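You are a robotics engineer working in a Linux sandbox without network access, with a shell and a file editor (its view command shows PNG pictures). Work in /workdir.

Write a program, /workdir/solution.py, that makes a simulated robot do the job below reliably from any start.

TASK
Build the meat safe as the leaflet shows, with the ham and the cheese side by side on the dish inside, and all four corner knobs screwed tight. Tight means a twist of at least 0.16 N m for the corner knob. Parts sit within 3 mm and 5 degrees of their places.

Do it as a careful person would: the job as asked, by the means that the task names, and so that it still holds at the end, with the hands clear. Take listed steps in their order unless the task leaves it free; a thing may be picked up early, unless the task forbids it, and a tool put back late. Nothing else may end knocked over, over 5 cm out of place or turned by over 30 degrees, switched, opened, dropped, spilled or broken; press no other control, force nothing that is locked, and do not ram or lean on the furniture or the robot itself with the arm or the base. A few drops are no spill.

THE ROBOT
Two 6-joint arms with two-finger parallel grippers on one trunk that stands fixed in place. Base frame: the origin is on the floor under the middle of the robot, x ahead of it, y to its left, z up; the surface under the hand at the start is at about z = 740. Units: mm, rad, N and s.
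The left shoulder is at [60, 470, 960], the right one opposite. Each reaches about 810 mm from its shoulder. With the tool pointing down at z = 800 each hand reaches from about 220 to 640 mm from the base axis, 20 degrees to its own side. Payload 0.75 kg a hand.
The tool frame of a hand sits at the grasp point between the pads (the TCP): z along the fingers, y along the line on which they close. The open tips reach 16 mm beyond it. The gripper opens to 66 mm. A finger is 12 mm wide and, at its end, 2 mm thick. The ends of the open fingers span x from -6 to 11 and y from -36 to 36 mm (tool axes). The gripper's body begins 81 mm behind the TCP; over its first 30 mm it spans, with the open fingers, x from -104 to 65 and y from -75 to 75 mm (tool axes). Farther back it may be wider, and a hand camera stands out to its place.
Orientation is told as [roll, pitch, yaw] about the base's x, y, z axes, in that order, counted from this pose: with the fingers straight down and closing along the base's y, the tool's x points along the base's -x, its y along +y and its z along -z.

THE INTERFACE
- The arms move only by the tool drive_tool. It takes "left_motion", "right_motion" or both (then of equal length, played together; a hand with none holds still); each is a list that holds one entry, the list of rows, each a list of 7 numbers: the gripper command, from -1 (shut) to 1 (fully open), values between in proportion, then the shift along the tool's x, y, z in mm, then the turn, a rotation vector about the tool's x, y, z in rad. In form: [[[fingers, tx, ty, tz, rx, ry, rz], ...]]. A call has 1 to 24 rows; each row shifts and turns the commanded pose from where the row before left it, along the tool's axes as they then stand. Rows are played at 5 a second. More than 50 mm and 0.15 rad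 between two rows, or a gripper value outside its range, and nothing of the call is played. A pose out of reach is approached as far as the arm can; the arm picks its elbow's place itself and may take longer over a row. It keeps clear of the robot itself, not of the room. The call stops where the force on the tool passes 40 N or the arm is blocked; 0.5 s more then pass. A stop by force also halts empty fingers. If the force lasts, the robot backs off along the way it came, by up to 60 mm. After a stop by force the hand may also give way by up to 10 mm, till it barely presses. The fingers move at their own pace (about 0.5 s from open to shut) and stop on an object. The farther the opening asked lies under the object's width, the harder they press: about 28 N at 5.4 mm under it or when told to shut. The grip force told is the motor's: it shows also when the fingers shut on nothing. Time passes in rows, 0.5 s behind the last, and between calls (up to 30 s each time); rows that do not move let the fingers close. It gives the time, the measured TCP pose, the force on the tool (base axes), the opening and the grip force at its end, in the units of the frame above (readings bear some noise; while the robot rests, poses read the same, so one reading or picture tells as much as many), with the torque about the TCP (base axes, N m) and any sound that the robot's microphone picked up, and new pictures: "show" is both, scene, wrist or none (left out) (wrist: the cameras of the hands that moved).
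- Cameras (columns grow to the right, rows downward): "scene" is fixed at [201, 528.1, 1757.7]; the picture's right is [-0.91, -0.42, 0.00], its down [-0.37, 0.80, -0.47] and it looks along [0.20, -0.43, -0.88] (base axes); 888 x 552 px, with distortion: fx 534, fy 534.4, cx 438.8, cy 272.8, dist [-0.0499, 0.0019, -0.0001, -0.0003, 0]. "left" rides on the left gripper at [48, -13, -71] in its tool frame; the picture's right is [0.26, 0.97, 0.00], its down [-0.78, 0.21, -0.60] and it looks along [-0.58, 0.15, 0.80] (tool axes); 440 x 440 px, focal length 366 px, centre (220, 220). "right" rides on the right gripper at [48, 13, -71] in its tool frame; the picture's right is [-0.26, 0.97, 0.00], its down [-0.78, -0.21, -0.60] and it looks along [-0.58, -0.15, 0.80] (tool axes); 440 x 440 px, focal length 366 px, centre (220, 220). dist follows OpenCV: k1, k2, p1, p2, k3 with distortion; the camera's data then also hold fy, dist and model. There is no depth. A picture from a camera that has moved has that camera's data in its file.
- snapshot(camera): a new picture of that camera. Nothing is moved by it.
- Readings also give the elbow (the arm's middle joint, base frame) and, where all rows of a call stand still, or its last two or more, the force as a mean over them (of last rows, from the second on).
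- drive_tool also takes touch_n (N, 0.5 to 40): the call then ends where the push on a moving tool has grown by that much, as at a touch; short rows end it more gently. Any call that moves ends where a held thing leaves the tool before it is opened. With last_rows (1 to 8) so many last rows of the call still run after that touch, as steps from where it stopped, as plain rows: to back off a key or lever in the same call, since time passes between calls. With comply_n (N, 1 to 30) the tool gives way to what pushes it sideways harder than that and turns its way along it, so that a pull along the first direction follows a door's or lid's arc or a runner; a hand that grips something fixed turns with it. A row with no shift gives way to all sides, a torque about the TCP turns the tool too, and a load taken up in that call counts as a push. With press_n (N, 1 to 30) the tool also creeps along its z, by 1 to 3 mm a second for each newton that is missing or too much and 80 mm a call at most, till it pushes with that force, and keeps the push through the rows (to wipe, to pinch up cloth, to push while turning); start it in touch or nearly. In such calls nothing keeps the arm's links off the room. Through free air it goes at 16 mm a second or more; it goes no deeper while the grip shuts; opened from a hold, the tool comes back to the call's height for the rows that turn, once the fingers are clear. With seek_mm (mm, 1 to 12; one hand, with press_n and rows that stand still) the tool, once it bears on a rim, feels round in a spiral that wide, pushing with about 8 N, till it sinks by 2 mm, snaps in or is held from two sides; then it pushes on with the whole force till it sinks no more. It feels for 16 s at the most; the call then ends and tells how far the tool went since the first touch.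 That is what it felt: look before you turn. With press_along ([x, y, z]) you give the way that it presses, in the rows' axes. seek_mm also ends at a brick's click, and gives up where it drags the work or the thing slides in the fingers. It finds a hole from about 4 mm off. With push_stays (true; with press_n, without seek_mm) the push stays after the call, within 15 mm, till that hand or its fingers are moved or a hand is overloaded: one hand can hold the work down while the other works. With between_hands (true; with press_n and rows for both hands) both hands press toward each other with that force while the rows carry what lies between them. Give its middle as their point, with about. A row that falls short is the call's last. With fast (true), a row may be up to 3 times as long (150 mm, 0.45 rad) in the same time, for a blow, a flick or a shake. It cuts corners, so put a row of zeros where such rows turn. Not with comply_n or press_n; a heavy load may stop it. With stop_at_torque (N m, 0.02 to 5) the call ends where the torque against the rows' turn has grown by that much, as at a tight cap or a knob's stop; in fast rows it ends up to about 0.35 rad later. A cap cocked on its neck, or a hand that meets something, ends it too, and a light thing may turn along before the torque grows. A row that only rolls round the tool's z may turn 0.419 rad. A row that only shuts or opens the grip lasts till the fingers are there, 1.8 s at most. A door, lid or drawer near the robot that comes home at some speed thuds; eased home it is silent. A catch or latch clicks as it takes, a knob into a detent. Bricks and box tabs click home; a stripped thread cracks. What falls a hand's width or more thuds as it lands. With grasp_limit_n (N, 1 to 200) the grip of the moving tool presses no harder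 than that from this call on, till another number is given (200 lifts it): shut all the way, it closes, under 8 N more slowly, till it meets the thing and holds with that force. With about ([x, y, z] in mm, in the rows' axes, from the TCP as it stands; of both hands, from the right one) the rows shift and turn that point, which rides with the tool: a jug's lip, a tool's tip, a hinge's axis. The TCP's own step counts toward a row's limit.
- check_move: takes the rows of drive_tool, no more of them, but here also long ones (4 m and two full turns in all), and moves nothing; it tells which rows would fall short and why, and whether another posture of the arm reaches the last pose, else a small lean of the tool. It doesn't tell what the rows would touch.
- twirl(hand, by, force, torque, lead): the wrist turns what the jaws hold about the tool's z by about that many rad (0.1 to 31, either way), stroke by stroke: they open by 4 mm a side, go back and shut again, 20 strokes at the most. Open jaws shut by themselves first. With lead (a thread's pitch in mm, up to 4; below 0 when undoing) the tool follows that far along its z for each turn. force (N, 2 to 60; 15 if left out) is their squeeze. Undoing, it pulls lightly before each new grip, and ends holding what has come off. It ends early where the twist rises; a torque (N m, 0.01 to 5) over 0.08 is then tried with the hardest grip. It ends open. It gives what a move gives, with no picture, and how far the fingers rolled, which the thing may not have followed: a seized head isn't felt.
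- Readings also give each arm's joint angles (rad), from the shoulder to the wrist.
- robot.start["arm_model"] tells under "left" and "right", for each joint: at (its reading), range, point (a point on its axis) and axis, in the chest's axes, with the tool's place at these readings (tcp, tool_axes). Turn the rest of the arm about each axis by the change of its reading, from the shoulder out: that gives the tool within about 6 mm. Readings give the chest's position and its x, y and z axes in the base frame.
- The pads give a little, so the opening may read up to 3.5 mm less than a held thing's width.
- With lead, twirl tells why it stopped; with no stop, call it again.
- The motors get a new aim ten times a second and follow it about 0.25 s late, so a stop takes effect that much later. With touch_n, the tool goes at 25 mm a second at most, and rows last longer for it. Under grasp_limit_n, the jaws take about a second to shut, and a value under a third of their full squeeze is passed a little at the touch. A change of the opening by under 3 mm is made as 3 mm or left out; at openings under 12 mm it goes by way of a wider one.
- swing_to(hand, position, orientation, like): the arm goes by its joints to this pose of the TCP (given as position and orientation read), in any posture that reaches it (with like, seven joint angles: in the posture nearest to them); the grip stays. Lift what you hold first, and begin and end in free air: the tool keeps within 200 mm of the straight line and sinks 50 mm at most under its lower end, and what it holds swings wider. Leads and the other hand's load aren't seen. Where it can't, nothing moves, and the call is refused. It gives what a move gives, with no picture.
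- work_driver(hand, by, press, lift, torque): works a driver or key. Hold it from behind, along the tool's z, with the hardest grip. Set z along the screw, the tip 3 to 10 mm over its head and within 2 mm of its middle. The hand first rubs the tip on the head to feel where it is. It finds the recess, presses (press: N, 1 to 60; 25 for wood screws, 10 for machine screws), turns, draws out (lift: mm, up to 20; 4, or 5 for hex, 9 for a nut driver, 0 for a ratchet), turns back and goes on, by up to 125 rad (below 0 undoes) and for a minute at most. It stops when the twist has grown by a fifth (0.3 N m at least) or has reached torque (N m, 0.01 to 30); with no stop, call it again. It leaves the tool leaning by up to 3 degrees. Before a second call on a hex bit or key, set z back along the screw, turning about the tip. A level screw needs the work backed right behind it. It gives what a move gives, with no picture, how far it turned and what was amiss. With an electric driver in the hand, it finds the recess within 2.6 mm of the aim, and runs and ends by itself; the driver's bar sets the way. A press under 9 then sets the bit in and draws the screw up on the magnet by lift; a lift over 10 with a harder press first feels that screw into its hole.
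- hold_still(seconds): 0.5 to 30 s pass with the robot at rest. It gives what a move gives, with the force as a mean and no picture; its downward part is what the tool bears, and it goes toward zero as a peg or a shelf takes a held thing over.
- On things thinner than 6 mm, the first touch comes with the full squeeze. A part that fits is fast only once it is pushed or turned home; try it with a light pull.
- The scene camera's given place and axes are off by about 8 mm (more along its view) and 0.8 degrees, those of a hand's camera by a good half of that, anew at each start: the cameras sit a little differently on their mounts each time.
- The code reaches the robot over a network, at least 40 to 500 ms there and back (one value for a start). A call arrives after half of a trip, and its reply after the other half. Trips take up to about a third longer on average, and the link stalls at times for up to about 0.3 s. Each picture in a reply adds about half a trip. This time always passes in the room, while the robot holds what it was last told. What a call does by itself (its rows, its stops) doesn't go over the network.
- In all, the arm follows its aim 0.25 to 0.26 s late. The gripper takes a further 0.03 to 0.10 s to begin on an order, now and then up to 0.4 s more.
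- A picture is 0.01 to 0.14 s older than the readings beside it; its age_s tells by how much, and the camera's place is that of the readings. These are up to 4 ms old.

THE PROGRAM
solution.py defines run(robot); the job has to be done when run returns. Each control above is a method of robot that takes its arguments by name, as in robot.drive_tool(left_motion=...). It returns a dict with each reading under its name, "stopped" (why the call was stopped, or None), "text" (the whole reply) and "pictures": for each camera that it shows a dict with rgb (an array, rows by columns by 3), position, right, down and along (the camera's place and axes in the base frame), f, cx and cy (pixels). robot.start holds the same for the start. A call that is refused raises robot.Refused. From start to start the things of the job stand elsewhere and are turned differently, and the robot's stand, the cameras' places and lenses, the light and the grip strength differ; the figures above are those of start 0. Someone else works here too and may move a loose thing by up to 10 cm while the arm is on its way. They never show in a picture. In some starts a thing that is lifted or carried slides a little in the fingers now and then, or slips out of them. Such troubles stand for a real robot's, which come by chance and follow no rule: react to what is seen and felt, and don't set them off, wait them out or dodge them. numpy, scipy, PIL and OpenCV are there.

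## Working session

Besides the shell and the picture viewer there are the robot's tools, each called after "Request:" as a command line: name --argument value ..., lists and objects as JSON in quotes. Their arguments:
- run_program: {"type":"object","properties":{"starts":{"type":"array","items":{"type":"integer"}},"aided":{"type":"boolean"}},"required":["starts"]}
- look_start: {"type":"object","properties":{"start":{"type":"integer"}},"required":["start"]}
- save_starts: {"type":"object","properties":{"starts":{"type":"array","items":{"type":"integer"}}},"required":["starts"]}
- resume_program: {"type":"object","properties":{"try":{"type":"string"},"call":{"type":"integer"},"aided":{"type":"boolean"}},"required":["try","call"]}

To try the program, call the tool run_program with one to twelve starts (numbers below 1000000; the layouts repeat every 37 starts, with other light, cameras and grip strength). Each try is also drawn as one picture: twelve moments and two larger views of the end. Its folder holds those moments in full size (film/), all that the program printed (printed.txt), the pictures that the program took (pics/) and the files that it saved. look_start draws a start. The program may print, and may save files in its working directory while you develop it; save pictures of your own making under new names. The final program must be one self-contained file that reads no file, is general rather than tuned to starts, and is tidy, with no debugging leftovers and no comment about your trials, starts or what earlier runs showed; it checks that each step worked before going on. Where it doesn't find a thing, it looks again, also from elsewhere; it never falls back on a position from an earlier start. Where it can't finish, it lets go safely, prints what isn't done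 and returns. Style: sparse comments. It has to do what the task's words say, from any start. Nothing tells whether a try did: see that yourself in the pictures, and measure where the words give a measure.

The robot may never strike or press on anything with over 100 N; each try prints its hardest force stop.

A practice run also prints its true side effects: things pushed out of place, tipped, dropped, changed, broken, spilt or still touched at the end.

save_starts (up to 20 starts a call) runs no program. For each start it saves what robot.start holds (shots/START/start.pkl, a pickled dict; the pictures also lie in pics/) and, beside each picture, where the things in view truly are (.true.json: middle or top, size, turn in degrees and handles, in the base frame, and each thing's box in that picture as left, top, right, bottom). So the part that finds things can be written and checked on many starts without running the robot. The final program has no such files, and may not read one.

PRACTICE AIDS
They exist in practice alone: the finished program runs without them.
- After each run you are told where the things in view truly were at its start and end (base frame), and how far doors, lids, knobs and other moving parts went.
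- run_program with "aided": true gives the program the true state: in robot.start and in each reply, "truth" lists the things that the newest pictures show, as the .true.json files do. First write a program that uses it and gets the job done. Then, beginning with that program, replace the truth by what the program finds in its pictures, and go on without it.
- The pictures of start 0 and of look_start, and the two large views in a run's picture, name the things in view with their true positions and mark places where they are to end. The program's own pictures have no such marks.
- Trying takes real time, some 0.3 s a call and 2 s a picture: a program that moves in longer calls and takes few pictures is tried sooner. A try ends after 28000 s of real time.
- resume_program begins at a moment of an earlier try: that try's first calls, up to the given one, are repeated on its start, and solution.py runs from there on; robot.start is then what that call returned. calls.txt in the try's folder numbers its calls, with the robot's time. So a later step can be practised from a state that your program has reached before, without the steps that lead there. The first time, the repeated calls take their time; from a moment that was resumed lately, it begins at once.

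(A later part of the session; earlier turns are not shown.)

```bash
cd /workdir && cat mk.sh && wc -l src/*.py && cat src/10_math.py src/20_arm.py
```

```text
#!/bin/bash
cd /workdir; cat src/[1-9]*.py src/dev.py $1 > solution.py; python3 -c "import ast;ast.parse(open('solution.py').read())"
  132 src/10_math.py
  195 src/20_arm.py
  321 src/30_vision.py
  189 src/40_parts.py
   59 src/50_calib.py
  142 src/60_rig.py
  164 src/70_survey.py
  125 src/75_plan.py
  296 src/80_handle.py
  162 src/85_job.py
   73 src/dev.py
 1858 total
"""Builds the meat safe with both arms. Units: mm, rad, N; poses are 4x4 matrices."""
import collections
import itertools

import cv2
import numpy as np
from scipy.optimize import least_squares
from scipy.spatial.transform import Rotation

inv = np.linalg.inv
norm = np.linalg.norm
rad = np.radians
TABLE = 740.0
DOWN = np.diag([-1.0, 1.0, -1.0])


class Failed(Exception):
    """A step could not be done."""


class Again(Failed):
    """A step went wrong in a way that another go may mend; lost is a thing that has to be looked for."""

    def __init__(self, what, lost=None):
        super().__init__(what)
        self.lost = lost


# ---------------------------------------------------------------- geometry

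def rot_x(a):
    c, s = np.cos(a), np.sin(a)
    return np.array([[1, 0, 0], [0, c, -s], [0, s, c]])


def rot_y(a):
    c, s = np.cos(a), np.sin(a)
    return np.array([[c, 0, s], [0, 1, 0], [-s, 0, c]])


def rot_z(a):
    c, s = np.cos(a), np.sin(a)
    return np.array([[c, -s, 0], [s, c, 0], [0, 0, 1]])


def pose(p=(0, 0, 0), R=None):
    T = np.eye(4)
    T[:3, 3] = p
    if R is not None:
        T[:3, :3] = R
    return T


def flat(x, y, z, yaw=0.0):
    return pose((x, y, z), rot_z(yaw))


def twist(v):
    return pose(v[:3], cv2.Rodrigues(np.array(v[3:6], float))[0])


def untwist(T):
    return np.r_[T[:3, 3], Rotation.from_matrix(T[:3, :3]).as_rotvec()]


def apply(T, points):
    return np.asarray(points, float) @ T[:3, :3].T + T[:3, 3]


def shifted(T, d):
    return pose(T[:3, 3] + d, T[:3, :3])


def raised(T, dz):
    return shifted(T, (0, 0, dz))


def blend(A, B, t):
    turn = untwist(inv(A) @ B)[3:]
    return pose(A[:3, 3] * (1 - t) + B[:3, 3] * t, A[:3, :3] @ cv2.Rodrigues(turn * t)[0])


def wrap(a, period=2 * np.pi):
    return (a + period / 2) % period - period / 2


def yaw_of(T):
    return np.arctan2(T[1, 0], T[0, 0])


def lean_of(T):
    return np.arccos(np.clip(T[2, 2], -1, 1))


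def hand(p, yaw=0.0, tilt=0.0, roll=0.0):
    """Tool pose: fingers down, then tipped by tilt toward the heading yaw."""
    return pose(p, rot_z(yaw) @ rot_y(-tilt) @ rot_x(roll) @ DOWN)


def boxes(*corners):
    """Boxes given by their low and high corners, each as a 3x5 array of axes, middle and half sizes."""
    return np.array([np.c_[np.eye(3), np.add(a, b) / 2, np.abs(np.subtract(b, a)) / 2] for a, b in corners]).reshape(-1, 3, 5)


def moved(T, B):
    out = np.concatenate([T[:3, :3] @ B[:, :, :4], B[:, :, 4:]], axis=2)
    out[:, :, 3] += T[:3, 3]
    return out


def gap(A, B, enough=60.0):
    """The least separation of any box of A from any of B; below zero where they overlap."""
    d = B[None, :, :, 3] - A[:, None, :, 3]
    rough = (np.abs(np.einsum("abi,bij->abj", d, B[:, :, :3])) - B[:, :, 4]).max(2) - norm(A[:, :, 4], axis=1)[:, None]
    i, j = np.nonzero(rough < enough)
    if not len(i):
        return enough
    a, b = A[i], B[j]
    u, v = a[:, :, :3].transpose(0, 2, 1), b[:, :, :3].transpose(0, 2, 1)
    axes = np.concatenate([u, v, np.cross(u[:, :, None], v[:, None]).reshape(-1, 9, 3) + 1e-9], axis=1)
    axes /= norm(axes, axis=2, keepdims=True)
    apart = np.abs(axes @ d[i, j][..., None]) - np.abs(axes @ a[:, :, :3]) @ a[:, :, 4:] - np.abs(axes @ b[:, :, :3]) @ b[:, :, 4:]
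    return min(enough, apart.max(1).min())


def hidden(points, eye, B):
    """Which points the boxes hide from the eye."""
    start = np.einsum("pbi,bij->pbj", points[:, None] - B[:, :, 3], B[:, :, :3])
    ray = np.einsum("bi,bij->bj", eye - B[:, :, 3], B[:, :, :3]) - start + 1e-9
    a, b = (0.35 - B[:, :, 4] - start) / ray, (B[:, :, 4] - 0.35 - start) / ray
    enter, leave = np.minimum(a, b).max(2), np.maximum(a, b).min(2)
    return ((enter < leave) & (leave > 0) & (enter < 1)).any(1)


# ---------------------------------------------------------------- arms

UPPER = np.array([59.55, 0.0, 300.0])
FOREARM = 300.0
TOOL = 199.8
OPEN = 66.0
LOW = np.array([-3.0, -1.7, 0.52, -2.9, 0.22, -2.99])
HIGH = np.array([3.0, 1.21, 3.0, 2.9, 2.14, 2.99])
SOFTNESS = np.array([0, 18, 33, 42, 40, 0]) * 1e-6
FINGER = boxes(((-7.5, 0, 16), (8.5, 4.5, 9)), ((-10.5, 0, 9), (10.5, 9, -3)), ((-15, 0, -3), (15, 15, -20)),
               ((-20, 0, -20), (20, 23, -40)), ((-25, 0, -40), (25, 31, -62)))
GRIPPER = boxes(((-22, -75, -60), (22, 75, -105)), ((35, -33, -62), (66, 33, -97)), ((-105, -25, -86), (-45, 25, -142)),
                ((-60, -34, -81), (50, 34, -135)), ((-34, -34, -135), (34, 34, -225)))
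LIMB = boxes(((-32, -32, -20), (32, 32, FOREARM + 20)))


def fingers(opening):
    one = moved(pose((0, opening / 2, 0)), FINGER)
    return np.concatenate([one, moved(pose(R=np.diag([1.0, -1.0, 1.0])), one)])


class Arm:
    """One arm: its calibrated kinematics, and motion that allows for sag and joint friction."""

    def __init__(self, rig, side):
        self.rig, self.side = rig, side
        model = rig.robot.start["arm_model"][side]
        self.shoulder = np.add(model["point"][1], (0, 0, round(rig.robot.start["chest position"][2])))
        self.sign = np.sign(model["axis"][0][2])
        self.read(rig.robot.start)
        picture = rig.robot.start["pictures"][side]
        self.nominal_mount = inv(self.forward(self.q)) @ camera_pose(picture)
        self.calibrate(np.zeros(17))
        self.bias = np.array([0, -8, 0, 0, 1, 0]) * 1e-3
        self.band = np.array([5, 11, 8.5, 3, 3, 5]) * 1e-3
        self.cmd = self.q + self.sag(self.q)
        self.synced = False
        self.opening = OPEN
        self.held = None
        self.reserved = boxes()

    def calibrate(self, v):
        """v: joint offsets (6), camera mount error (6), shift (3) and tilt (2) of the arm's foot."""
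        self.errors = v
        self.mount = self.nominal_mount @ twist(v[6:12])
        self.root = pose(self.shoulder) @ twist(np.r_[v[12:17], 0]) @ pose(-self.shoulder)
        self.unroot = inv(self.root)

    def links(self, q):
        A = rot_z(self.sign * q[0]) @ rot_y(q[1])
        B = A @ rot_y(q[2])
        R = B @ rot_z(self.sign * q[3]) @ rot_y(q[4]) @ rot_z(self.sign * q[5])
        elbow = self.shoulder + A @ UPPER
        wrist = elbow + B[:, 2] * FOREARM
        return pose(elbow, B), pose(wrist + R[:, 2] * TOOL, R)

    def forward(self, q):
        return self.links(q)[1]

    def body(self, q=None, opening=None, load=None):
        """Boxes round forearm, gripper and fingers, and round a load given in the tool's axes."""
        forearm, T = (self.root @ link for link in self.links((self.q if q is None else q) + self.errors[:6]))
        parts = [GRIPPER, fingers(self.width if opening is None else opening)] + ([] if load is None else [load])
        return np.concatenate([moved(forearm, LIMB), moved(T, np.concatenate(parts))])

    def inverse(self, T):
        w = T[:3, 3] - TOOL * T[:3, 2] - self.shoulder
        upper, kink = norm(UPPER), np.arctan2(UPPER[0], UPPER[2])
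        c = (w @ w - upper ** 2 - FOREARM ** 2) / (2 * upper * FOREARM)
        if abs(c) >= 1:
            return None
        bend, waist = np.arccos(c), np.arctan2(w[1], w[0])
        lift = np.arctan2(norm(w[:2]), w[2]) - np.arctan2(FOREARM * np.sin(bend), upper + FOREARM * c)
        M = (rot_z(waist) @ rot_y(lift + bend)).T @ T[:3, :3]
        return np.array([self.sign * waist, lift - kink, bend + kink, self.sign * np.arctan2(M[1, 2], M[0, 2]),
                         np.arccos(np.clip(M[2, 2], -1, 1)), self.sign * np.arctan2(M[2, 1], -M[2, 0])])

    def tool(self, q=None):
        """Where the TCP truly is at the readings q."""
        return self.root @ self.forward((self.q if q is None else q) + self.errors[:6])

    def joints(self, T, margin=0.0):
        """The readings at which the TCP truly is at T, or None if out of reach."""
        q = self.inverse(self.unroot @ T)
        if q is None:
            return None
        q = q - self.errors[:6]
        room = margin * np.array([0, 0.2, 1, 1, 1, 0.7])
        return q if np.all(q > LOW + room) and np.all(q < HIGH - room) else None

    def read(self, reply):
        side = self.side
        q = np.array(reply[side + "_joint angles"])[[0, 1, 3, 4, 5, 6]]
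        told = pose(reply[side + "_position"], Rotation.from_euler("xyz", reply[side + "_orientation"]).as_matrix() @ DOWN)
        here = self.forward(q)
        weight = np.array([14, 14, 14, 2500, 2500, 2500])
        J = np.array([untwist(inv(here) @ self.forward(q + 1e-5 * e)) / 1e-5 * weight for e in np.eye(6)]).T
        self.q = q + np.linalg.solve(J.T @ J + 2500 ** 2 * np.eye(6), J.T @ (untwist(inv(here) @ told) * weight))
        self.width = reply[side + "_grip_width"]
        self.force = np.array(reply[side + "_wrist_force"])
        self.twist = reply[side + "_moment"][2]

    def jacobian(self, q):
        return np.array([self.forward(q + 1e-4 * e)[:3, 3] for e in np.eye(6)] - self.forward(q)[:3, 3]).T / 1e-4

    def sag(self, q):
        """How far the command has to lie beyond q to bear the arm's weight."""
        return self.bias + self.jacobian(q)[2] * SOFTNESS

    def lose_sync(self):
        self.cmd, self.synced = self.q + self.sag(self.q), False

    def sync(self):
        """In free air, makes the commanded pose known again."""
        if not self.synced:
            self.swing(self.q)

    def swing(self, q):
        cmd = q + self.sag(q)
        T = self.forward(cmd)
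        angles = Rotation.from_matrix(T[:3, :3] @ DOWN).as_euler("xyz")
        self.rig.call("swing_to", hand=self.side, position=T[:3, 3].tolist(), orientation=angles.tolist(),
                      like=np.insert(cmd, 2, 0).tolist())
        self.cmd, self.synced = cmd, True

    def drive(self, steps, **options):
        rows = [[2 * self.opening / OPEN - 1, *map(float, step)] for step in steps]
        for k in range(0, len(rows), 24):
            reply = self.rig.call("drive_tool", **{self.side + "_motion": [rows[k:k + 24]]}, **options)
            if reply["stopped"]:
                self.lose_sync()
                raise Again(f"{self.side} arm stopped: {reply['stopped']}")

    def play(self, cmds, rest=0):
        """Drives through the commanded joint angles cmds, one row each."""
        steps, T = [], self.forward(self.cmd)
        for cmd in cmds:
            goal = self.forward(cmd)
            step = untwist(inv(T) @ goal)
            parts = int(max(norm(step[:3]) / 49, norm(step[3:]) / 0.148)) + 1
            way = [blend(T, goal, k / parts) for k in range(parts + 1)]
            steps += [untwist(inv(a) @ b) for a, b in zip(way, way[1:])]
            T, self.cmd = goal, cmd
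        self.drive(steps + [[0] * 6] * rest)

    def roll(self, turn, rest=0):
        """Turns the tool about its own z, by the last joint alone."""
        count = int(abs(turn) / 0.41) + 1
        self.cmd = self.cmd + (0, 0, 0, 0, 0, self.sign * turn)
        self.drive([[0, 0, 0, 0, 0, turn / count]] * count + [[0] * 6] * rest)

    def line(self, q, goal, step):
        """Joint angles along the straight way from q to the pose goal; None if the way leaves the arm's reach."""
        start = self.tool(q)
        gap = untwist(inv(start) @ goal)
        count = int(max(norm(gap[:3]) / step, norm(gap[3:]) / min(0.13, step / 150))) + 1
        way = [self.joints(blend(start, goal, k / count), -0.04) for k in range(1, count + 1)]
        if any(w is None for w in way) or np.abs(np.diff([q] + way, axis=0)).max() > 0.4:
            return None
        return way

    def follow(self, way, rest=0, free=True):
        """Goes through the joint angles of way, leading each joint by its friction, which it learns in free air."""
        cmds, last = [], self.q
        lead = np.clip(self.cmd - self.q - self.sag(self.q), -self.band, self.band)
        for q in way:
            lead = np.clip(lead + 4 * (q - last), -self.band, self.band)
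            cmds.append(q + self.sag(q) + lead)
            last = q
        self.play(cmds, rest)
        if free and self.synced and last[2] > LOW[2] + 0.08 and norm(self.tool()[:3, 3] - self.tool(last)[:3, 3]) < 14:
            miss = np.clip(last - self.q, -0.01, 0.01) * (np.abs(lead) > 0.95 * self.band)
            self.bias = self.bias + 0.2 * miss
            self.band = np.clip(self.band + 0.06 * miss * np.sign(lead), 0.001, 0.03)

    def move(self, *goals, step=25.0, rest=0, free=True):
        """Straight moves, step mm a row."""
        way = [self.q]
        for goal in goals:
            part = self.line(way[-1], goal, step)
            if part is None:
                raise Again(f"the {self.side} arm cannot reach {goal[:3, 3].round()}")
            way += part
        self.follow(way[1:], rest, free)

    def jaws(self, opening, force=200, rest=2):
        self.opening = float(np.clip(opening, 0, OPEN))
        self.drive([[0] * 6] * rest, grasp_limit_n=force)


def camera_pose(picture):
    u, _, vt = np.linalg.svd(np.array([picture["right"], picture["down"], picture["along"]], float).T)
    return pose(picture["position"], u @ vt)
```

```bash
cd /workdir && cat src/30_vision.py src/40_parts.py
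```

```text
# ---------------------------------------------------------------- seeing

BRIGHT = np.array([0.45, 0.45, 0.1])
TILTS = (0, 0.2, 0.35, 0.5, 0.6, 0.7, 0.8, 0.9, -0.2, -0.35, -0.5, -0.6, -0.7)
UP = np.array([0.0, 0.0, 1.0])
FINGER_OUTLINE = np.array([(x, y, z) for z, half, thick in ((17, 7, 4), (-30, 18, 22), (-62, 26, 34))
                           for x in (-half, half) for y in (-1, thick)], float)
Grasp = collections.namedtuple("Grasp", "cost pose entry")


class Shape:
    """Sample points on a part's edges, with boxes for the room it takes (solid) and for what it hides (opaque).

    An edge point has a place, a direction, the normals of its two faces, a flag for when both faces show (1 the
    first is the brighter, 0 either may be, -1 no edge is seen) and a tint: the colour that the part has more of
    than its surroundings. Pure parts are seen by that colour alone.
    """

    def __init__(self, tint, solid, opaque=None, pure=False, top=None):
        self.tint, self.pure = np.array(tint, float), pure
        self.top = self.tint if top is None else top
        self.solid, self.opaque = solid, solid if opaque is None else opaque
        self.edges = np.zeros((0, 16))
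        self.hulls = []
        self.round, self.wobble = False, 1.0
        self.foot = (solid[:, 2, 4] - solid[:, 2, 3]).max()

    def hold(self, width, opening, spots, force=200, rise=30, tilts=TILTS, leans=(0,), skews=(0,), core=slice(None)):
        """Lists the grasps at the spots (place, heading, cost). A tool that leans or is askew squares the part as it shuts."""
        self.width, self.opening, self.force, self.rise, self.grasps = width, opening, force, rise, []
        for (place, yaw, cost), tilt, lean, skew in itertools.product(spots, tilts, leans, skews):
            G = hand(place, yaw, tilt)
            pivot = pose((*apply(G, (0, 0, 8))[:2], place[2] - 12))
            entry = pivot @ flat(0, 0, 0, skew) @ twist(np.r_[0, 0, 0, lean * np.cross(UP, G[:3, 1])]) @ inv(pivot) @ G
            if lean:
                entry = raised(entry, max(0, 3 - gap(moved(entry, fingers(opening)), boxes(((-300, -300, -99), (300, 300, 0))))))
            if gap(moved(entry, GRIPPER), self.solid) > 4 and gap(moved(entry, fingers(opening)), self.solid[core]) > 0.5:
                self.grasps.append(Grasp(cost + 2 * tilt ** 2 + 0.3 * (tilt < 0) + 5 * abs(lean) + 4 * abs(skew), G, entry))
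        self.grasps.sort(key=lambda g: g.cost)

    def line(self, a, b, first, second, crease, step=4.0, trim=1.0):
        a, b = np.array(a, float), np.array(b, float)
        length = norm(b - a)
        count = max(1, round((length - 2 * trim) / step))
        t = trim + (np.arange(count) + 0.5) / count * (length - 2 * trim)
        d = (b - a) / length
        tint = self.top if first[2] > 0.9 else self.tint
        rows = np.hstack([a + t[:, None] * d, np.tile(np.r_[d, first, second, crease, tint], (count, 1))])
        self.edges = np.vstack([self.edges, rows])

    def rim(self, outline, z, facing=1, crease=1, step=4.0, trim=1.0):
        """outline runs anticlockwise round solid material, clockwise round a hole."""
        for a, b in zip(outline, np.roll(outline, -1, 0)):
            out = np.array([b[1] - a[1], a[0] - b[0], 0]) / norm(b - a)
            self.line((*a, z), (*b, z), facing * UP, out, crease, step, trim)

    def uprights(self, outline, low, high, crease=0, step=6.0):
        for before, a, after in zip(np.roll(outline, 1, 0), outline, np.roll(outline, -1, 0)):
            faces = [np.array([d[1], -d[0], 0]) / norm(d) for d in (a - before, after - a)]
            self.line((*a, low), (*a, high), *faces, crease, step)

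    def hull(self, points, tint, count=48):
        """A rounded part of the shape, whose outline depends on where it is seen from."""
        self.hulls.append((points, np.broadcast_to(tint, points.shape), count))

    def seen_from(self, eye):
        rows = [self.edges]
        for body, tints, count in self.hulls:
            rays = body - eye
            axes = np.linalg.svd(rays.mean(0)[None])[2]
            order = cv2.convexHull((rays @ axes[1:].T / (rays @ axes[:1].T)).astype(np.float32), returnPoints=False)[:, 0]
            ring = body[order]
            sides = np.roll(ring, -1, 0) - ring
            ends = np.cumsum(norm(sides, axis=1))
            marks = np.arange(0.5, count) / count * ends[-1]
            k = np.searchsorted(ends, marks)
            along = sides[k] / norm(sides[k], axis=1)[:, None]
            points = ring[k] + sides[k] + along * (marks - ends[k])[:, None]
            front = (eye - points) / norm(eye - points, axis=1)[:, None]
            out = np.cross(along, front)
            out *= (np.sign((out * (points - ring.mean(0))).sum(1)) / norm(out, axis=1))[:, None]
            rows.append(np.c_[points, along, front, out - 0.3 * front, -np.ones(count), tints[order[k]]])
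        return np.vstack(rows)


def turned(*profile):
    """Points on a round body with these radii and heights."""
    return np.vstack([np.c_[circle(radius, 32), np.full(32, z)] for radius, z in profile])


def rectangle(half_x, half_y, x=0.0, y=0.0):
    return np.array([(1, -1), (1, 1), (-1, 1), (-1, -1)]) * (half_x, half_y) + (x, y)


def circle(radius, count=16, x=0.0, y=0.0):
    a = np.arange(count) * 2 * np.pi / count
    return np.c_[np.cos(a), np.sin(a)] * radius / np.cos(np.pi / count) + (x, y)


class Thing:
    """A part at the pose T. It stands on another thing, or on the table; grip is its pose in the hand that holds it."""

    def __init__(self, name, shape, T, on=None):
        self.name, self.shape, self.T, self.on = name, shape, T, on
        self.grip = None


class View:
    """A hand camera's picture with the camera's calibrated pose."""

    def __init__(self, picture, arm):
        self.rgb, self.arm, self.q = picture["rgb"], arm, arm.q.copy()
        self.f, self.centre = picture["f"], np.array([picture["cx"], picture["cy"]]) - 0.5
        self.size = np.array(self.rgb.shape[1::-1])
        self.image = cv2.GaussianBlur(self.rgb.astype(np.float32), (0, 0), 0.7)
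        self.T = arm.tool() @ arm.mount
        self.blockers = arm.rig.other(arm).body()
        self.carried = {a.held: (a, a.tool()) for a in arm.rig.arms if a.held}
        self.free = np.ones(self.rgb.shape[:2], np.uint8)
        for side in (-1, 1):
            finger = apply(arm.tool(), (FINGER_OUTLINE + (0, arm.width / 2, 0)) * (1, side, 1))
            cv2.fillConvexPoly(self.free, cv2.convexHull(self.project(finger)[0].astype(np.int32)), 0)

    def undo(self, thing):
        """The motion that takes a held thing back to where it was when the picture was taken."""
        arm, then = self.carried.get(thing, (None, None))
        return then @ inv(arm.tool()) if arm and arm.held is thing else np.eye(4)

    def project(self, points, T=None):
        local = apply(inv(self.T if T is None else T), points)
        return local[..., :2] / np.maximum(local[..., 2:], 1) * self.f + self.centre, local

    def shows(self, uv):
        inside = np.all((uv > 3) & (uv < self.size - 4), axis=-1)
        at = np.clip(uv + 0.5, 0, self.size - 1).astype(int)
        return inside & (self.free[at[..., 1], at[..., 0]] > 0)

    def on_plane(self, uv, z):
        rays = np.c_[(np.atleast_2d(uv) - self.centre) / self.f, np.ones(len(np.atleast_2d(uv)))] @ self.T[:3, :3].T
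        return self.T[:3, 3] + rays * (z - self.T[2, 3]) / np.minimum(rays[:, 2:], -1e-3)


def opaque(things):
    return np.concatenate([boxes()] + [moved(t.T, t.shape.opaque) for t in things])


def solid(things):
    return np.concatenate([boxes()] + [moved(t.T, t.shape.solid) for t in things])


def outline(view, thing, T, camera, cover):
    """The edge points of thing at T that face the camera: places on it, pixels, normals and expected colour steps."""
    eye = apply(inv(T), camera[:3, 3])
    E = thing.shape.seen_from(eye)
    sight = eye - E[:, :3]
    sight /= norm(sight, axis=1)[:, None]
    a, b = (sight * E[:, 6:9]).sum(1), (sight * E[:, 9:12]).sum(1)
    crease = (a > 0) & (b > 0)
    keep = (np.maximum(a, b) > 0.04) & ~(crease & (E[:, 12] < 0))
    keep[keep] = ~hidden(apply(T, E[keep, :3]), camera[:3, 3], cover)
    E, a, crease = E[keep], a[keep], crease[keep]
    uv = view.project(apply(T, E[:, :3]), camera)[0]
    along = view.project(apply(T, E[:, :3] + 0.1 * E[:, 3:6]), camera)[0] - uv
    normal = along[:, ::-1] * (1, -1) / (norm(along, axis=1)[:, None] + 1e-12)
    face, edge = np.where(a[:, None] > 0, E[:, 6:9], E[:, 9:12]), np.where(a[:, None] > 0, E[:, 9:12], E[:, 6:9])
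    into = (edge * face).sum(1)[:, None] * face - edge
    inward = view.project(apply(T, E[:, :3] + 0.1 * into), camera)[0] - uv
    normal *= np.where((inward * normal).sum(1) < 0, -1, 1)[:, None]
    want = np.where(crease[:, None], E[:, 12:13] * BRIGHT, np.where(a[:, None] > 0, E[:, 13:], thing.shape.tint))
    return E[:, :3], uv, normal, want


def find_edges(view, uv, normal, want, pure, reach):
    """Looks along each normal for the likeliest edge; gives its offset in pixels and its contrast."""
    t = np.arange(-reach - 1.5, reach + 1.6, 0.5)
    profile = 0
    for k in (-1.2, 0, 1.2):
        grid = ((uv + k * normal[:, ::-1] * (1, -1))[:, None] + t[:, None] * normal[:, None]).astype(np.float32)
        profile = profile + cv2.remap(view.image, grid, None, cv2.INTER_LINEAR, borderMode=cv2.BORDER_REPLICATE) / 3
    step = profile[:, 4:] - profile[:, :-4]
    level = (profile[:, 4:] + profile[:, :-4]) / 2 + 20
    t = t[2:-2]
    agree = (step / level * want[:, None]).sum(2)
    size = norm(step, axis=2)
    contrast = size / level.mean(2) / 1.73
    if pure:
        size = contrast = np.where(want.min(1, keepdims=True) < -1, agree, contrast)
    peak = np.zeros(size.shape, bool)
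    peak[:, 1:-1] = (size[:, 1:-1] >= size[:, :-2]) & (size[:, 1:-1] > size[:, 2:])
    contrast = np.clip(contrast, 0, 0.3) * peak * np.where(agree < -0.01, 0.15, 1)
    j = np.clip((contrast * np.exp(-(t / reach) ** 2)).argmax(1), 1, len(t) - 2)
    i = np.arange(len(uv))
    a, b, c = size[i, j - 1], size[i, j], size[i, j + 1]
    return t[j] + 0.5 * np.clip(0.5 * (a - c) / np.minimum(a - 2 * b + c, -1e-9), -1, 1), contrast[i, j]


class Freedom:
    """Lets things move together: sigma is how far, along and about the axes of frame."""

    def __init__(self, things, sigma, frame=None):
        self.things = list(things)
        self.frame = (self.things[0].T if frame is None else frame).copy()
        self.sigma = np.maximum(np.array(sigma, float), [1e-3] * 3 + [1e-6] * 3)
        self.x = np.zeros(6)
        self.spread = self.sigma

    def motion(self):
        return self.frame @ twist(self.x) @ inv(self.frame)


def resting(things, shift, turn, frame=None, height=0.3):
    return Freedom(things, (shift, shift, height, 0, 0, turn), frame)


STEADY = (0.3, 0.3, 0.3, 1e-3, 1e-3, 1e-3)
FAIR = (0.5, 0.5, 0.5, 2e-3, 2e-3, 2e-3)
LOOSE = (1.0, 1.0, 1.0, 4e-3, 4e-3, 4e-3)
FINE = (4, 3, 2.5, 2)
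WIDE = (10, 7, 5, 3.5, 2.5, 2)


def fit(views, freedoms, world, reaches=FINE, camera=STEADY, riders=()):
    """Moves the freed things till their edges lie on those in the views; gives each one's share of edges found."""
    things = list(dict.fromkeys(t for f in freedoms for t in f.things))
    world = list(dict.fromkeys(list(world) + things))
    first = {t: t.T.copy() for t in things}
    eyes = [Freedom([], camera, v.T) for v in views]
    blocks = list(freedoms) + eyes
    prior = np.concatenate([b.sigma for b in blocks]) ** -2

    def place():
        for t in things:
            t.T = first[t]
            for f in reversed(freedoms):
                if t in f.things:
                    t.T = f.motion() @ t.T

    for reach in reaches:
        matches, shown = [], dict.fromkeys(things, 0)
        for view, eye in zip(views, eyes):
            cover = np.concatenate([view.blockers] + [moved(view.undo(t) @ t.T, t.shape.opaque) for t in world])
            for t in (t for t in things if t not in riders):
                points, uv, normal, want = outline(view, t, view.undo(t) @ t.T, eye.frame @ twist(eye.x), cover)
                ok = view.shows(uv + reach * normal) & view.shows(uv - reach * normal)
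                if not ok.any():
                    continue
                points, uv, normal = points[ok], uv[ok], normal[ok]
                offset, contrast = find_edges(view, uv, normal, want[ok], t.shape.pure, reach)
                shown[t] += len(points)
                ok = contrast > 0.035
                matches.append((view, eye, inv(view.undo(t)) @ eye.frame, t, points[ok], normal[ok], (uv + offset[:, None] * normal)[ok],
                                np.minimum(contrast[ok] / 0.15, 1)))
        for _ in range(4):
            x = np.concatenate([b.x for b in blocks])
            H, g, found = np.diag(prior), prior * x, dict.fromkeys(things, 0)
            for view, eye, lens, t, points, normal, target, trust in matches:
                C = lens @ twist(eye.x)
                X = apply(t.T, points)
                uv, local = view.project(X, C)
                r = ((uv - target) * normal).sum(1)
                slope = np.c_[normal, -(normal * local[:, :2]).sum(1) / local[:, 2]] * view.f / local[:, 2:] @ C[:3, :3].T
                J = np.zeros((len(r), len(x)))
                for k, b in enumerate(blocks):
                    if b is eye or t in b.things:
                        F = lens if b is eye else b.frame
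                        part = np.c_[slope @ F[:3, :3], np.cross(X - apply(F, b.x[:3]), slope) @ F[:3, :3]]
                        J[:, 6 * k:6 * k + 6] = -part if b is eye else part
                w = trust / (1 + (r / (0.25 * reach)) ** 2) / (0.35 * reach) ** 2
                H += J.T @ (J * w[:, None])
                g += J.T @ (w * r)
                found[t] += (np.abs(r) < 1.1).sum()
            x = x - np.linalg.solve(H, g)
            for k, b in enumerate(blocks):
                b.x = x[6 * k:6 * k + 6]
            place()
    covariance = inv(H)
    for k, b in enumerate(blocks):
        b.covariance = covariance[6 * k:6 * k + 6, 6 * k:6 * k + 6]
        b.spread = np.sqrt(np.diag(b.covariance))
    for t in things:
        t.found, t.shown = found[t], shown[t]
    return [found[t] / max(shown[t], 12) for t in things]


def scan(views, things, frame, half, yaws, step, keep=3):
    """Tries the things, as one body, on a grid in frame's x-y plane; gives the motions that suit the views best."""
    xs, ys = (np.arange(-int(h / step), int(h / step) + 1) * step for h in np.broadcast_to(half, 2))
    grid = np.array([(x, y, 0) for x in xs for y in ys], float) @ frame[:3, :3].T
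    scores = np.zeros((len(yaws), len(grid)))
    turns = [frame @ pose(R=rot_z(a)) @ inv(frame) for a in yaws]
    for view in views:
        blur = np.clip(0.55 * step * view.f / norm(frame[:3, 3] - view.T[:3, 3]), 1.0, 7.0)
        soft = cv2.GaussianBlur(np.log(view.image + 20), (0, 0), blur) * blur * 2.5 / 8
        slopes = np.stack([cv2.Sobel(soft, -1, 1, 0), cv2.Sobel(soft, -1, 0, 1)], 2).reshape(*soft.shape[:2], 6)
        usable = cv2.erode(view.free, np.ones((3, 3)), iterations=int(blur), borderValue=0)
        slopes *= usable[..., None]
        shifts = (grid @ view.T[:3, :3]).astype(np.float32)
        for thing, (k, turn) in itertools.product(things, enumerate(turns)):
            T = turn @ thing.T
            points, _, normal, want = outline(view, thing, T, view.T, moved(turn, opaque(things)))
            pick = np.nonzero(want.any(1))[0]
            pick = pick[::max(1, len(pick) * len(things) // 110)]
            if not len(pick):
                continue
            local = view.project(apply(T, points[pick]))[1].astype(np.float32)[None] + shifts[:, None]
            uv = local[..., :2] / np.maximum(local[..., 2:], 1) * np.float32(view.f) + view.centre.astype(np.float32)
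            weights = (normal[pick, :, None] * want[pick, None, :]).reshape(-1, 6).astype(np.float32)
            value = 0
            for channels in (slice(0, 3), slice(3, 6)):
                seen = cv2.remap(np.ascontiguousarray(slopes[..., channels]), uv, None, cv2.INTER_LINEAR)
                value = value + np.einsum("gpc,pc->gp", seen, weights[:, channels])
            scores[k] += np.clip(value / 0.3, -0.7, 1).sum(1)
    best = []
    for _ in range(keep):
        k, j = np.unravel_index(scores.argmax(), scores.shape)
        best.append(pose(grid[j]) @ turns[k])
        near = np.abs(np.arange(len(yaws)) - k) <= 2
        scores[np.ix_(near, norm(grid - grid[j], axis=1) < 3.1 * step)] = -np.inf
    return best


# ---------------------------------------------------------------- the parts

WOOD = (0.0, 1.5, -1.5)
GREEN = (-1.6, 1.6, 0.0)
RED = (1.5, -1.5, 0.0)
YELLOW = (0.5, 0.7, -1.2)
STEEL = (-0.6, 0.0, 1.0)
WHITE = (0.1, 0.3, 0.6)
BASE_TOP = 28.6
RECESS = 3.0
POST_HEIGHT = 124.0
TENON = 14.0
STUD = 24.0
BOARD = 12.0
THREAD = 5.9
PITCH = 1.0
TIGHT = 0.16
KNOB_GRIP = 15.5
RACK_TOP = 22.0
CORNERS = np.array([(97.0, 72.0), (-97.0, 72.0), (-97.0, -72.0), (97.0, -72.0)])
QUARTERS = np.arange(4) * np.pi / 2
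LEANS = (0, 0.15, -0.15, 0.28, -0.28, 0.38, -0.38)
ALL_ROUND = np.arange(16) * np.pi / 8
POST_ROW = (-90, -30, 30, 90)
PANEL_ROW = (-72, -24, 24, 72)
STUD_BODY = turned((2.9, POST_HEIGHT), (2.9, POST_HEIGHT + STUD - 1), (2.0, POST_HEIGHT + STUD))


def slab(half_x, half_y, low, high, x=0.0, y=0.0):
    return (x - half_x, y - half_y, low), (x + half_x, y + half_y, high)


def walls(half_x, half_y, width, low, high):
    return [slab(half_x, width / 2, low, high, y=side * (half_y - width / 2)) for side in (-1, 1)] + \
           [slab(width / 2, half_y, low, high, x=side * (half_x - width / 2)) for side in (-1, 1)]


def along_walls(half_x, half_y, z, corner):
    """Places to take a tray or frame by a side; the middle of a long side is best."""
    offsets = lambda half: np.linspace(corner - half, half - corner, 5)
    return [((d, side * half_y, z), yaw, (d / 35) ** 2) for yaw in QUARTERS[::2] for side in (-1, 1) for d in offsets(half_x)] + \
           [((side * half_x, d, z), yaw, 1 + (d / 35) ** 2) for yaw in QUARTERS[1::2] for side in (-1, 1) for d in offsets(half_y)]


def all_round(z):
    """Places to take a round thing: across its middle, or with the fingertips if it lies far off."""
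    return [(rot_z(yaw) @ (-short, 0, z + short / 2), yaw, short / 4) for yaw in np.arange(32) * np.pi / 16 for short in (0, 7)]


def level(outline, z):
    return np.c_[outline, np.full(len(outline), z)]


def base_shape():
    """Origin: middle of the top face, x along its length."""
    body = [slab(115, 90, -BASE_TOP, -RECESS), *walls(115, 90, 38, -BASE_TOP, 0)]
    mouth = slab(79, 54, -RECESS, 6)  # Edges in here would be taken for those of the recess.
    s = Shape(WOOD, boxes(*body), boxes(*body, mouth), top=BRIGHT)
    s.rim(rectangle(115, 90), 0, step=6, trim=8)
    for x, y in CORNERS:
        s.rim(rectangle(8.25, 8.25, x, y)[::-1], 0, step=3, trim=1.5)
    return s


def frame_shape():
    """Origin: middle of the top face."""
    s = Shape(WOOD, boxes(*walls(115, 90, 37.3, -BOARD, 0)), top=BRIGHT)
    s.rim(rectangle(115, 90), 0, step=6, trim=8)
    s.rim(rectangle(77.7, 52.7)[::-1], 0, step=6, trim=3)
    for x, y in CORNERS:
        s.rim(circle(3.8, 8, x, y)[::-1], 0, trim=0)
    s.tips = level(CORNERS, -BOARD)
    s.hold(37.3, 56, along_walls(96.3, 71.3, 7, 40))
    return s


def post_shape():
    """Origin: middle of the shoulder above the tenon; the grooves face +x and +y."""
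    tenon = slab(7.5, 7.5, -TENON, 0)
    core = [((*low, 0), (*high, POST_HEIGHT)) for low, high in
            (((-13, -13), (6, 6)), ((-13, -13), (13, -4)), ((-13, -13), (-4, 13)), ((4, 4), (13, 13)))]
    s = Shape(WOOD, boxes(tenon, slab(13, 13, 0, POST_HEIGHT), slab(3, 3, POST_HEIGHT, POST_HEIGHT + STUD)),
              boxes(tenon, *core, slab(2.2, 2.2, POST_HEIGHT + 1, POST_HEIGHT + STUD - 1)), top=BRIGHT)
    section = np.array([(13, -13), (13, -4), (6, -4), (6, 4), (13, 4), (13, 13),
                        (4, 13), (4, 6), (-4, 6), (-4, 13), (-13, 13), (-13, -13)], float)
    s.rim(section, POST_HEIGHT, crease=0, step=2.5)
    s.rim(section, 0, facing=-1, crease=-1, step=2.5)
    s.uprights(section, 1, POST_HEIGHT - 1)
    s.rim(rectangle(7.5, 7.5), -TENON, facing=-1, crease=-1, step=2.5, trim=2)
    s.uprights(rectangle(7.5, 7.5), 2 - TENON, 0, step=2.5)
    s.hull(STUD_BODY, STEEL, 20)
    s.tips = level(rectangle(8.5, 8.5), -TENON)
    s.hold(26, 44, [((0, 0, z), yaw, (106 - z) / 100) for z in (106, 90) for yaw in QUARTERS], rise=TENON + 25)
    return s


def panel_shape(half, border=15.0):
    """Origin: middle of the lower edge, x along it."""
    bars = [slab(half, 3, z, z + border) for z in (0, POST_HEIGHT - border)] + \
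           [slab(border / 2, 3, 0, POST_HEIGHT, x=side * (half - border / 2)) for side in (-1, 1)]
    s = Shape(GREEN, boxes(slab(half, 3, 0, POST_HEIGHT)), boxes(*bars), pure=True)
    s.rim(rectangle(half, 3), POST_HEIGHT, crease=0, step=5)
    s.rim(rectangle(half, 3), 0, facing=-1, crease=-1, step=5)
    s.uprights(rectangle(half, 3), 1, POST_HEIGHT - 1, crease=-1)
    s.tips = level(rectangle(half, 4), 0)
    s.hold(6, 26, [((x, 0, POST_HEIGHT - 6), yaw, (x / 45) ** 2) for x in np.arange(-4, 5) * 13.0 if abs(x) < half - 24
                   for yaw in QUARTERS[::2]], rise=40)
    return s


def lid_shape():
    """Origin: middle of the underside of its flange."""
    s = Shape(GREEN, boxes(slab(83, 58, 0, 8), slab(77, 52, -6, 0), slab(11, 11, 8, 32)), pure=True)
    s.rim(rectangle(83, 58), 8, crease=-1, step=5, trim=5)
    s.rim(rectangle(83, 58), 0, facing=-1, crease=-1, step=5, trim=5)
    for x in (-39.8, 39.8):
        s.rim(rectangle(27.8, 43, x)[::-1], 8, crease=-1, step=6, trim=3)
    s.tips = level(rectangle(77, 52), -6)
    s.hold(22, 46, all_round(28.5), core=slice(0, 2))
    return s


def dish_shape():
    """Origin: middle of the foot."""
    s = Shape(WHITE, boxes(slab(72, 47, 0, 3), *walls(75, 50, 3, 0, 18)), boxes(slab(71, 46, 0, 17)))
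    s.rim(rectangle(75, 49.7), 17, crease=-1, trim=13)
    s.rim(rectangle(74, 49), 0.5, facing=-1, crease=-1, trim=13)
    s.tips = level(rectangle(70, 45), 0)
    s.hold(3, 18, along_walls(73.5, 48.5, 23, 26), leans=LEANS)
    return s


def round_shape(tint, pure, *profile):
    """Origin: middle of the foot."""
    radius, height = np.max(profile, axis=0)
    s = Shape(tint, boxes(slab(radius, radius, 0, height)), boxes(slab(0.6 * radius, 0.6 * radius, 1, height - 1)), pure)
    s.hull(turned(*profile), tint)
    s.tips = level(circle(0.7 * radius, 4), 0)
    s.round = True
    return s


def cheese_shape():
    s = round_shape(YELLOW, True, (24.8, 0), (26.5, 3), (26.5, 31), (23.4, 36))
    s.hold(53, 66, all_round(27), force=5, core=slice(0))
    s.wobble = 0.25
    return s


def knob_shape():
    s = round_shape(WHITE, False, (12, 0), (12.2, 17), (8, 21))
    s.hold(24.5, 42, [(rot_z(yaw) @ (-3, 0, KNOB_GRIP + 6), yaw, 0) for yaw in ALL_ROUND], tilts=TILTS[:8], core=slice(0))
    s.wobble = 0.05
    return s


def ham_shape():
    """Origin: middle of the foot, y along its length, the fat toward +x."""
    s = Shape(RED, boxes(slab(25, 37, 0, 35)), boxes(slab(15, 26, 2, 33)), pure=True)
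    body = np.array([(a * (x - inset), b * (y - inset), z) for inset, z in ((2.5, 0), (0, 5), (0, 33), (2.5, 38))
                     for a in (-1, 1) for b in (-1, 1) for x, y in ((24.5, 32), (20.5, 36))])
    s.hull(body, np.where(body[:, :1] > 0, np.where(np.abs(body[:, 1:2]) < 33, BRIGHT, 0), RED))
    s.line((15.5, -31, 38), (15.5, 31, 38), UP, (0.2, 0, -1), -1)
    s.tips = level(rectangle(22, 34), 0)
    s.hold(50, 66, [((0, y, 33), yaw, abs(y) / 2) for y in (-34, -28, 28, 34) for yaw in QUARTERS[1::2] if y * np.sin(yaw) < 0],
           tilts=np.arange(0.5, 0.96, 0.05), leans=LEANS[:3], skews=(0, 0.15, -0.15, 0.3, -0.3))
    s.pinches = s.grasps
    s.hold(50, 66, [((0, y, z), yaw, abs(y) / 8 + (z - 29) / 4) for y, z in ((0, 29), (-10, 29), (10, 29), (-20, 33), (20, 33))
                    for yaw in QUARTERS[1::2]], force=5, leans=LEANS, skews=(0, 0.2, -0.2))
    s.wobble = 0.4
    return s


def rack_shape(half_x, half_y, height):
    """Origin: middle of the foot."""
    s = Shape(WOOD, boxes(slab(half_x, half_y, 0, height)), top=BRIGHT)
    s.rim(rectangle(half_x, half_y), height, trim=6)
    return s


def post_row_shape():
    """The post rack with the studs of its four posts, which stand out better than wood on wood."""
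    s = rack_shape(115, 25, RACK_TOP)
    for x in POST_ROW:
        s.hull(STUD_BODY + (x, 0, RACK_TOP), STEEL, 16)
        s.opaque = np.concatenate([s.opaque, boxes(slab(13, 13, RACK_TOP, RACK_TOP + POST_HEIGHT - 1, x))])
    return s
```

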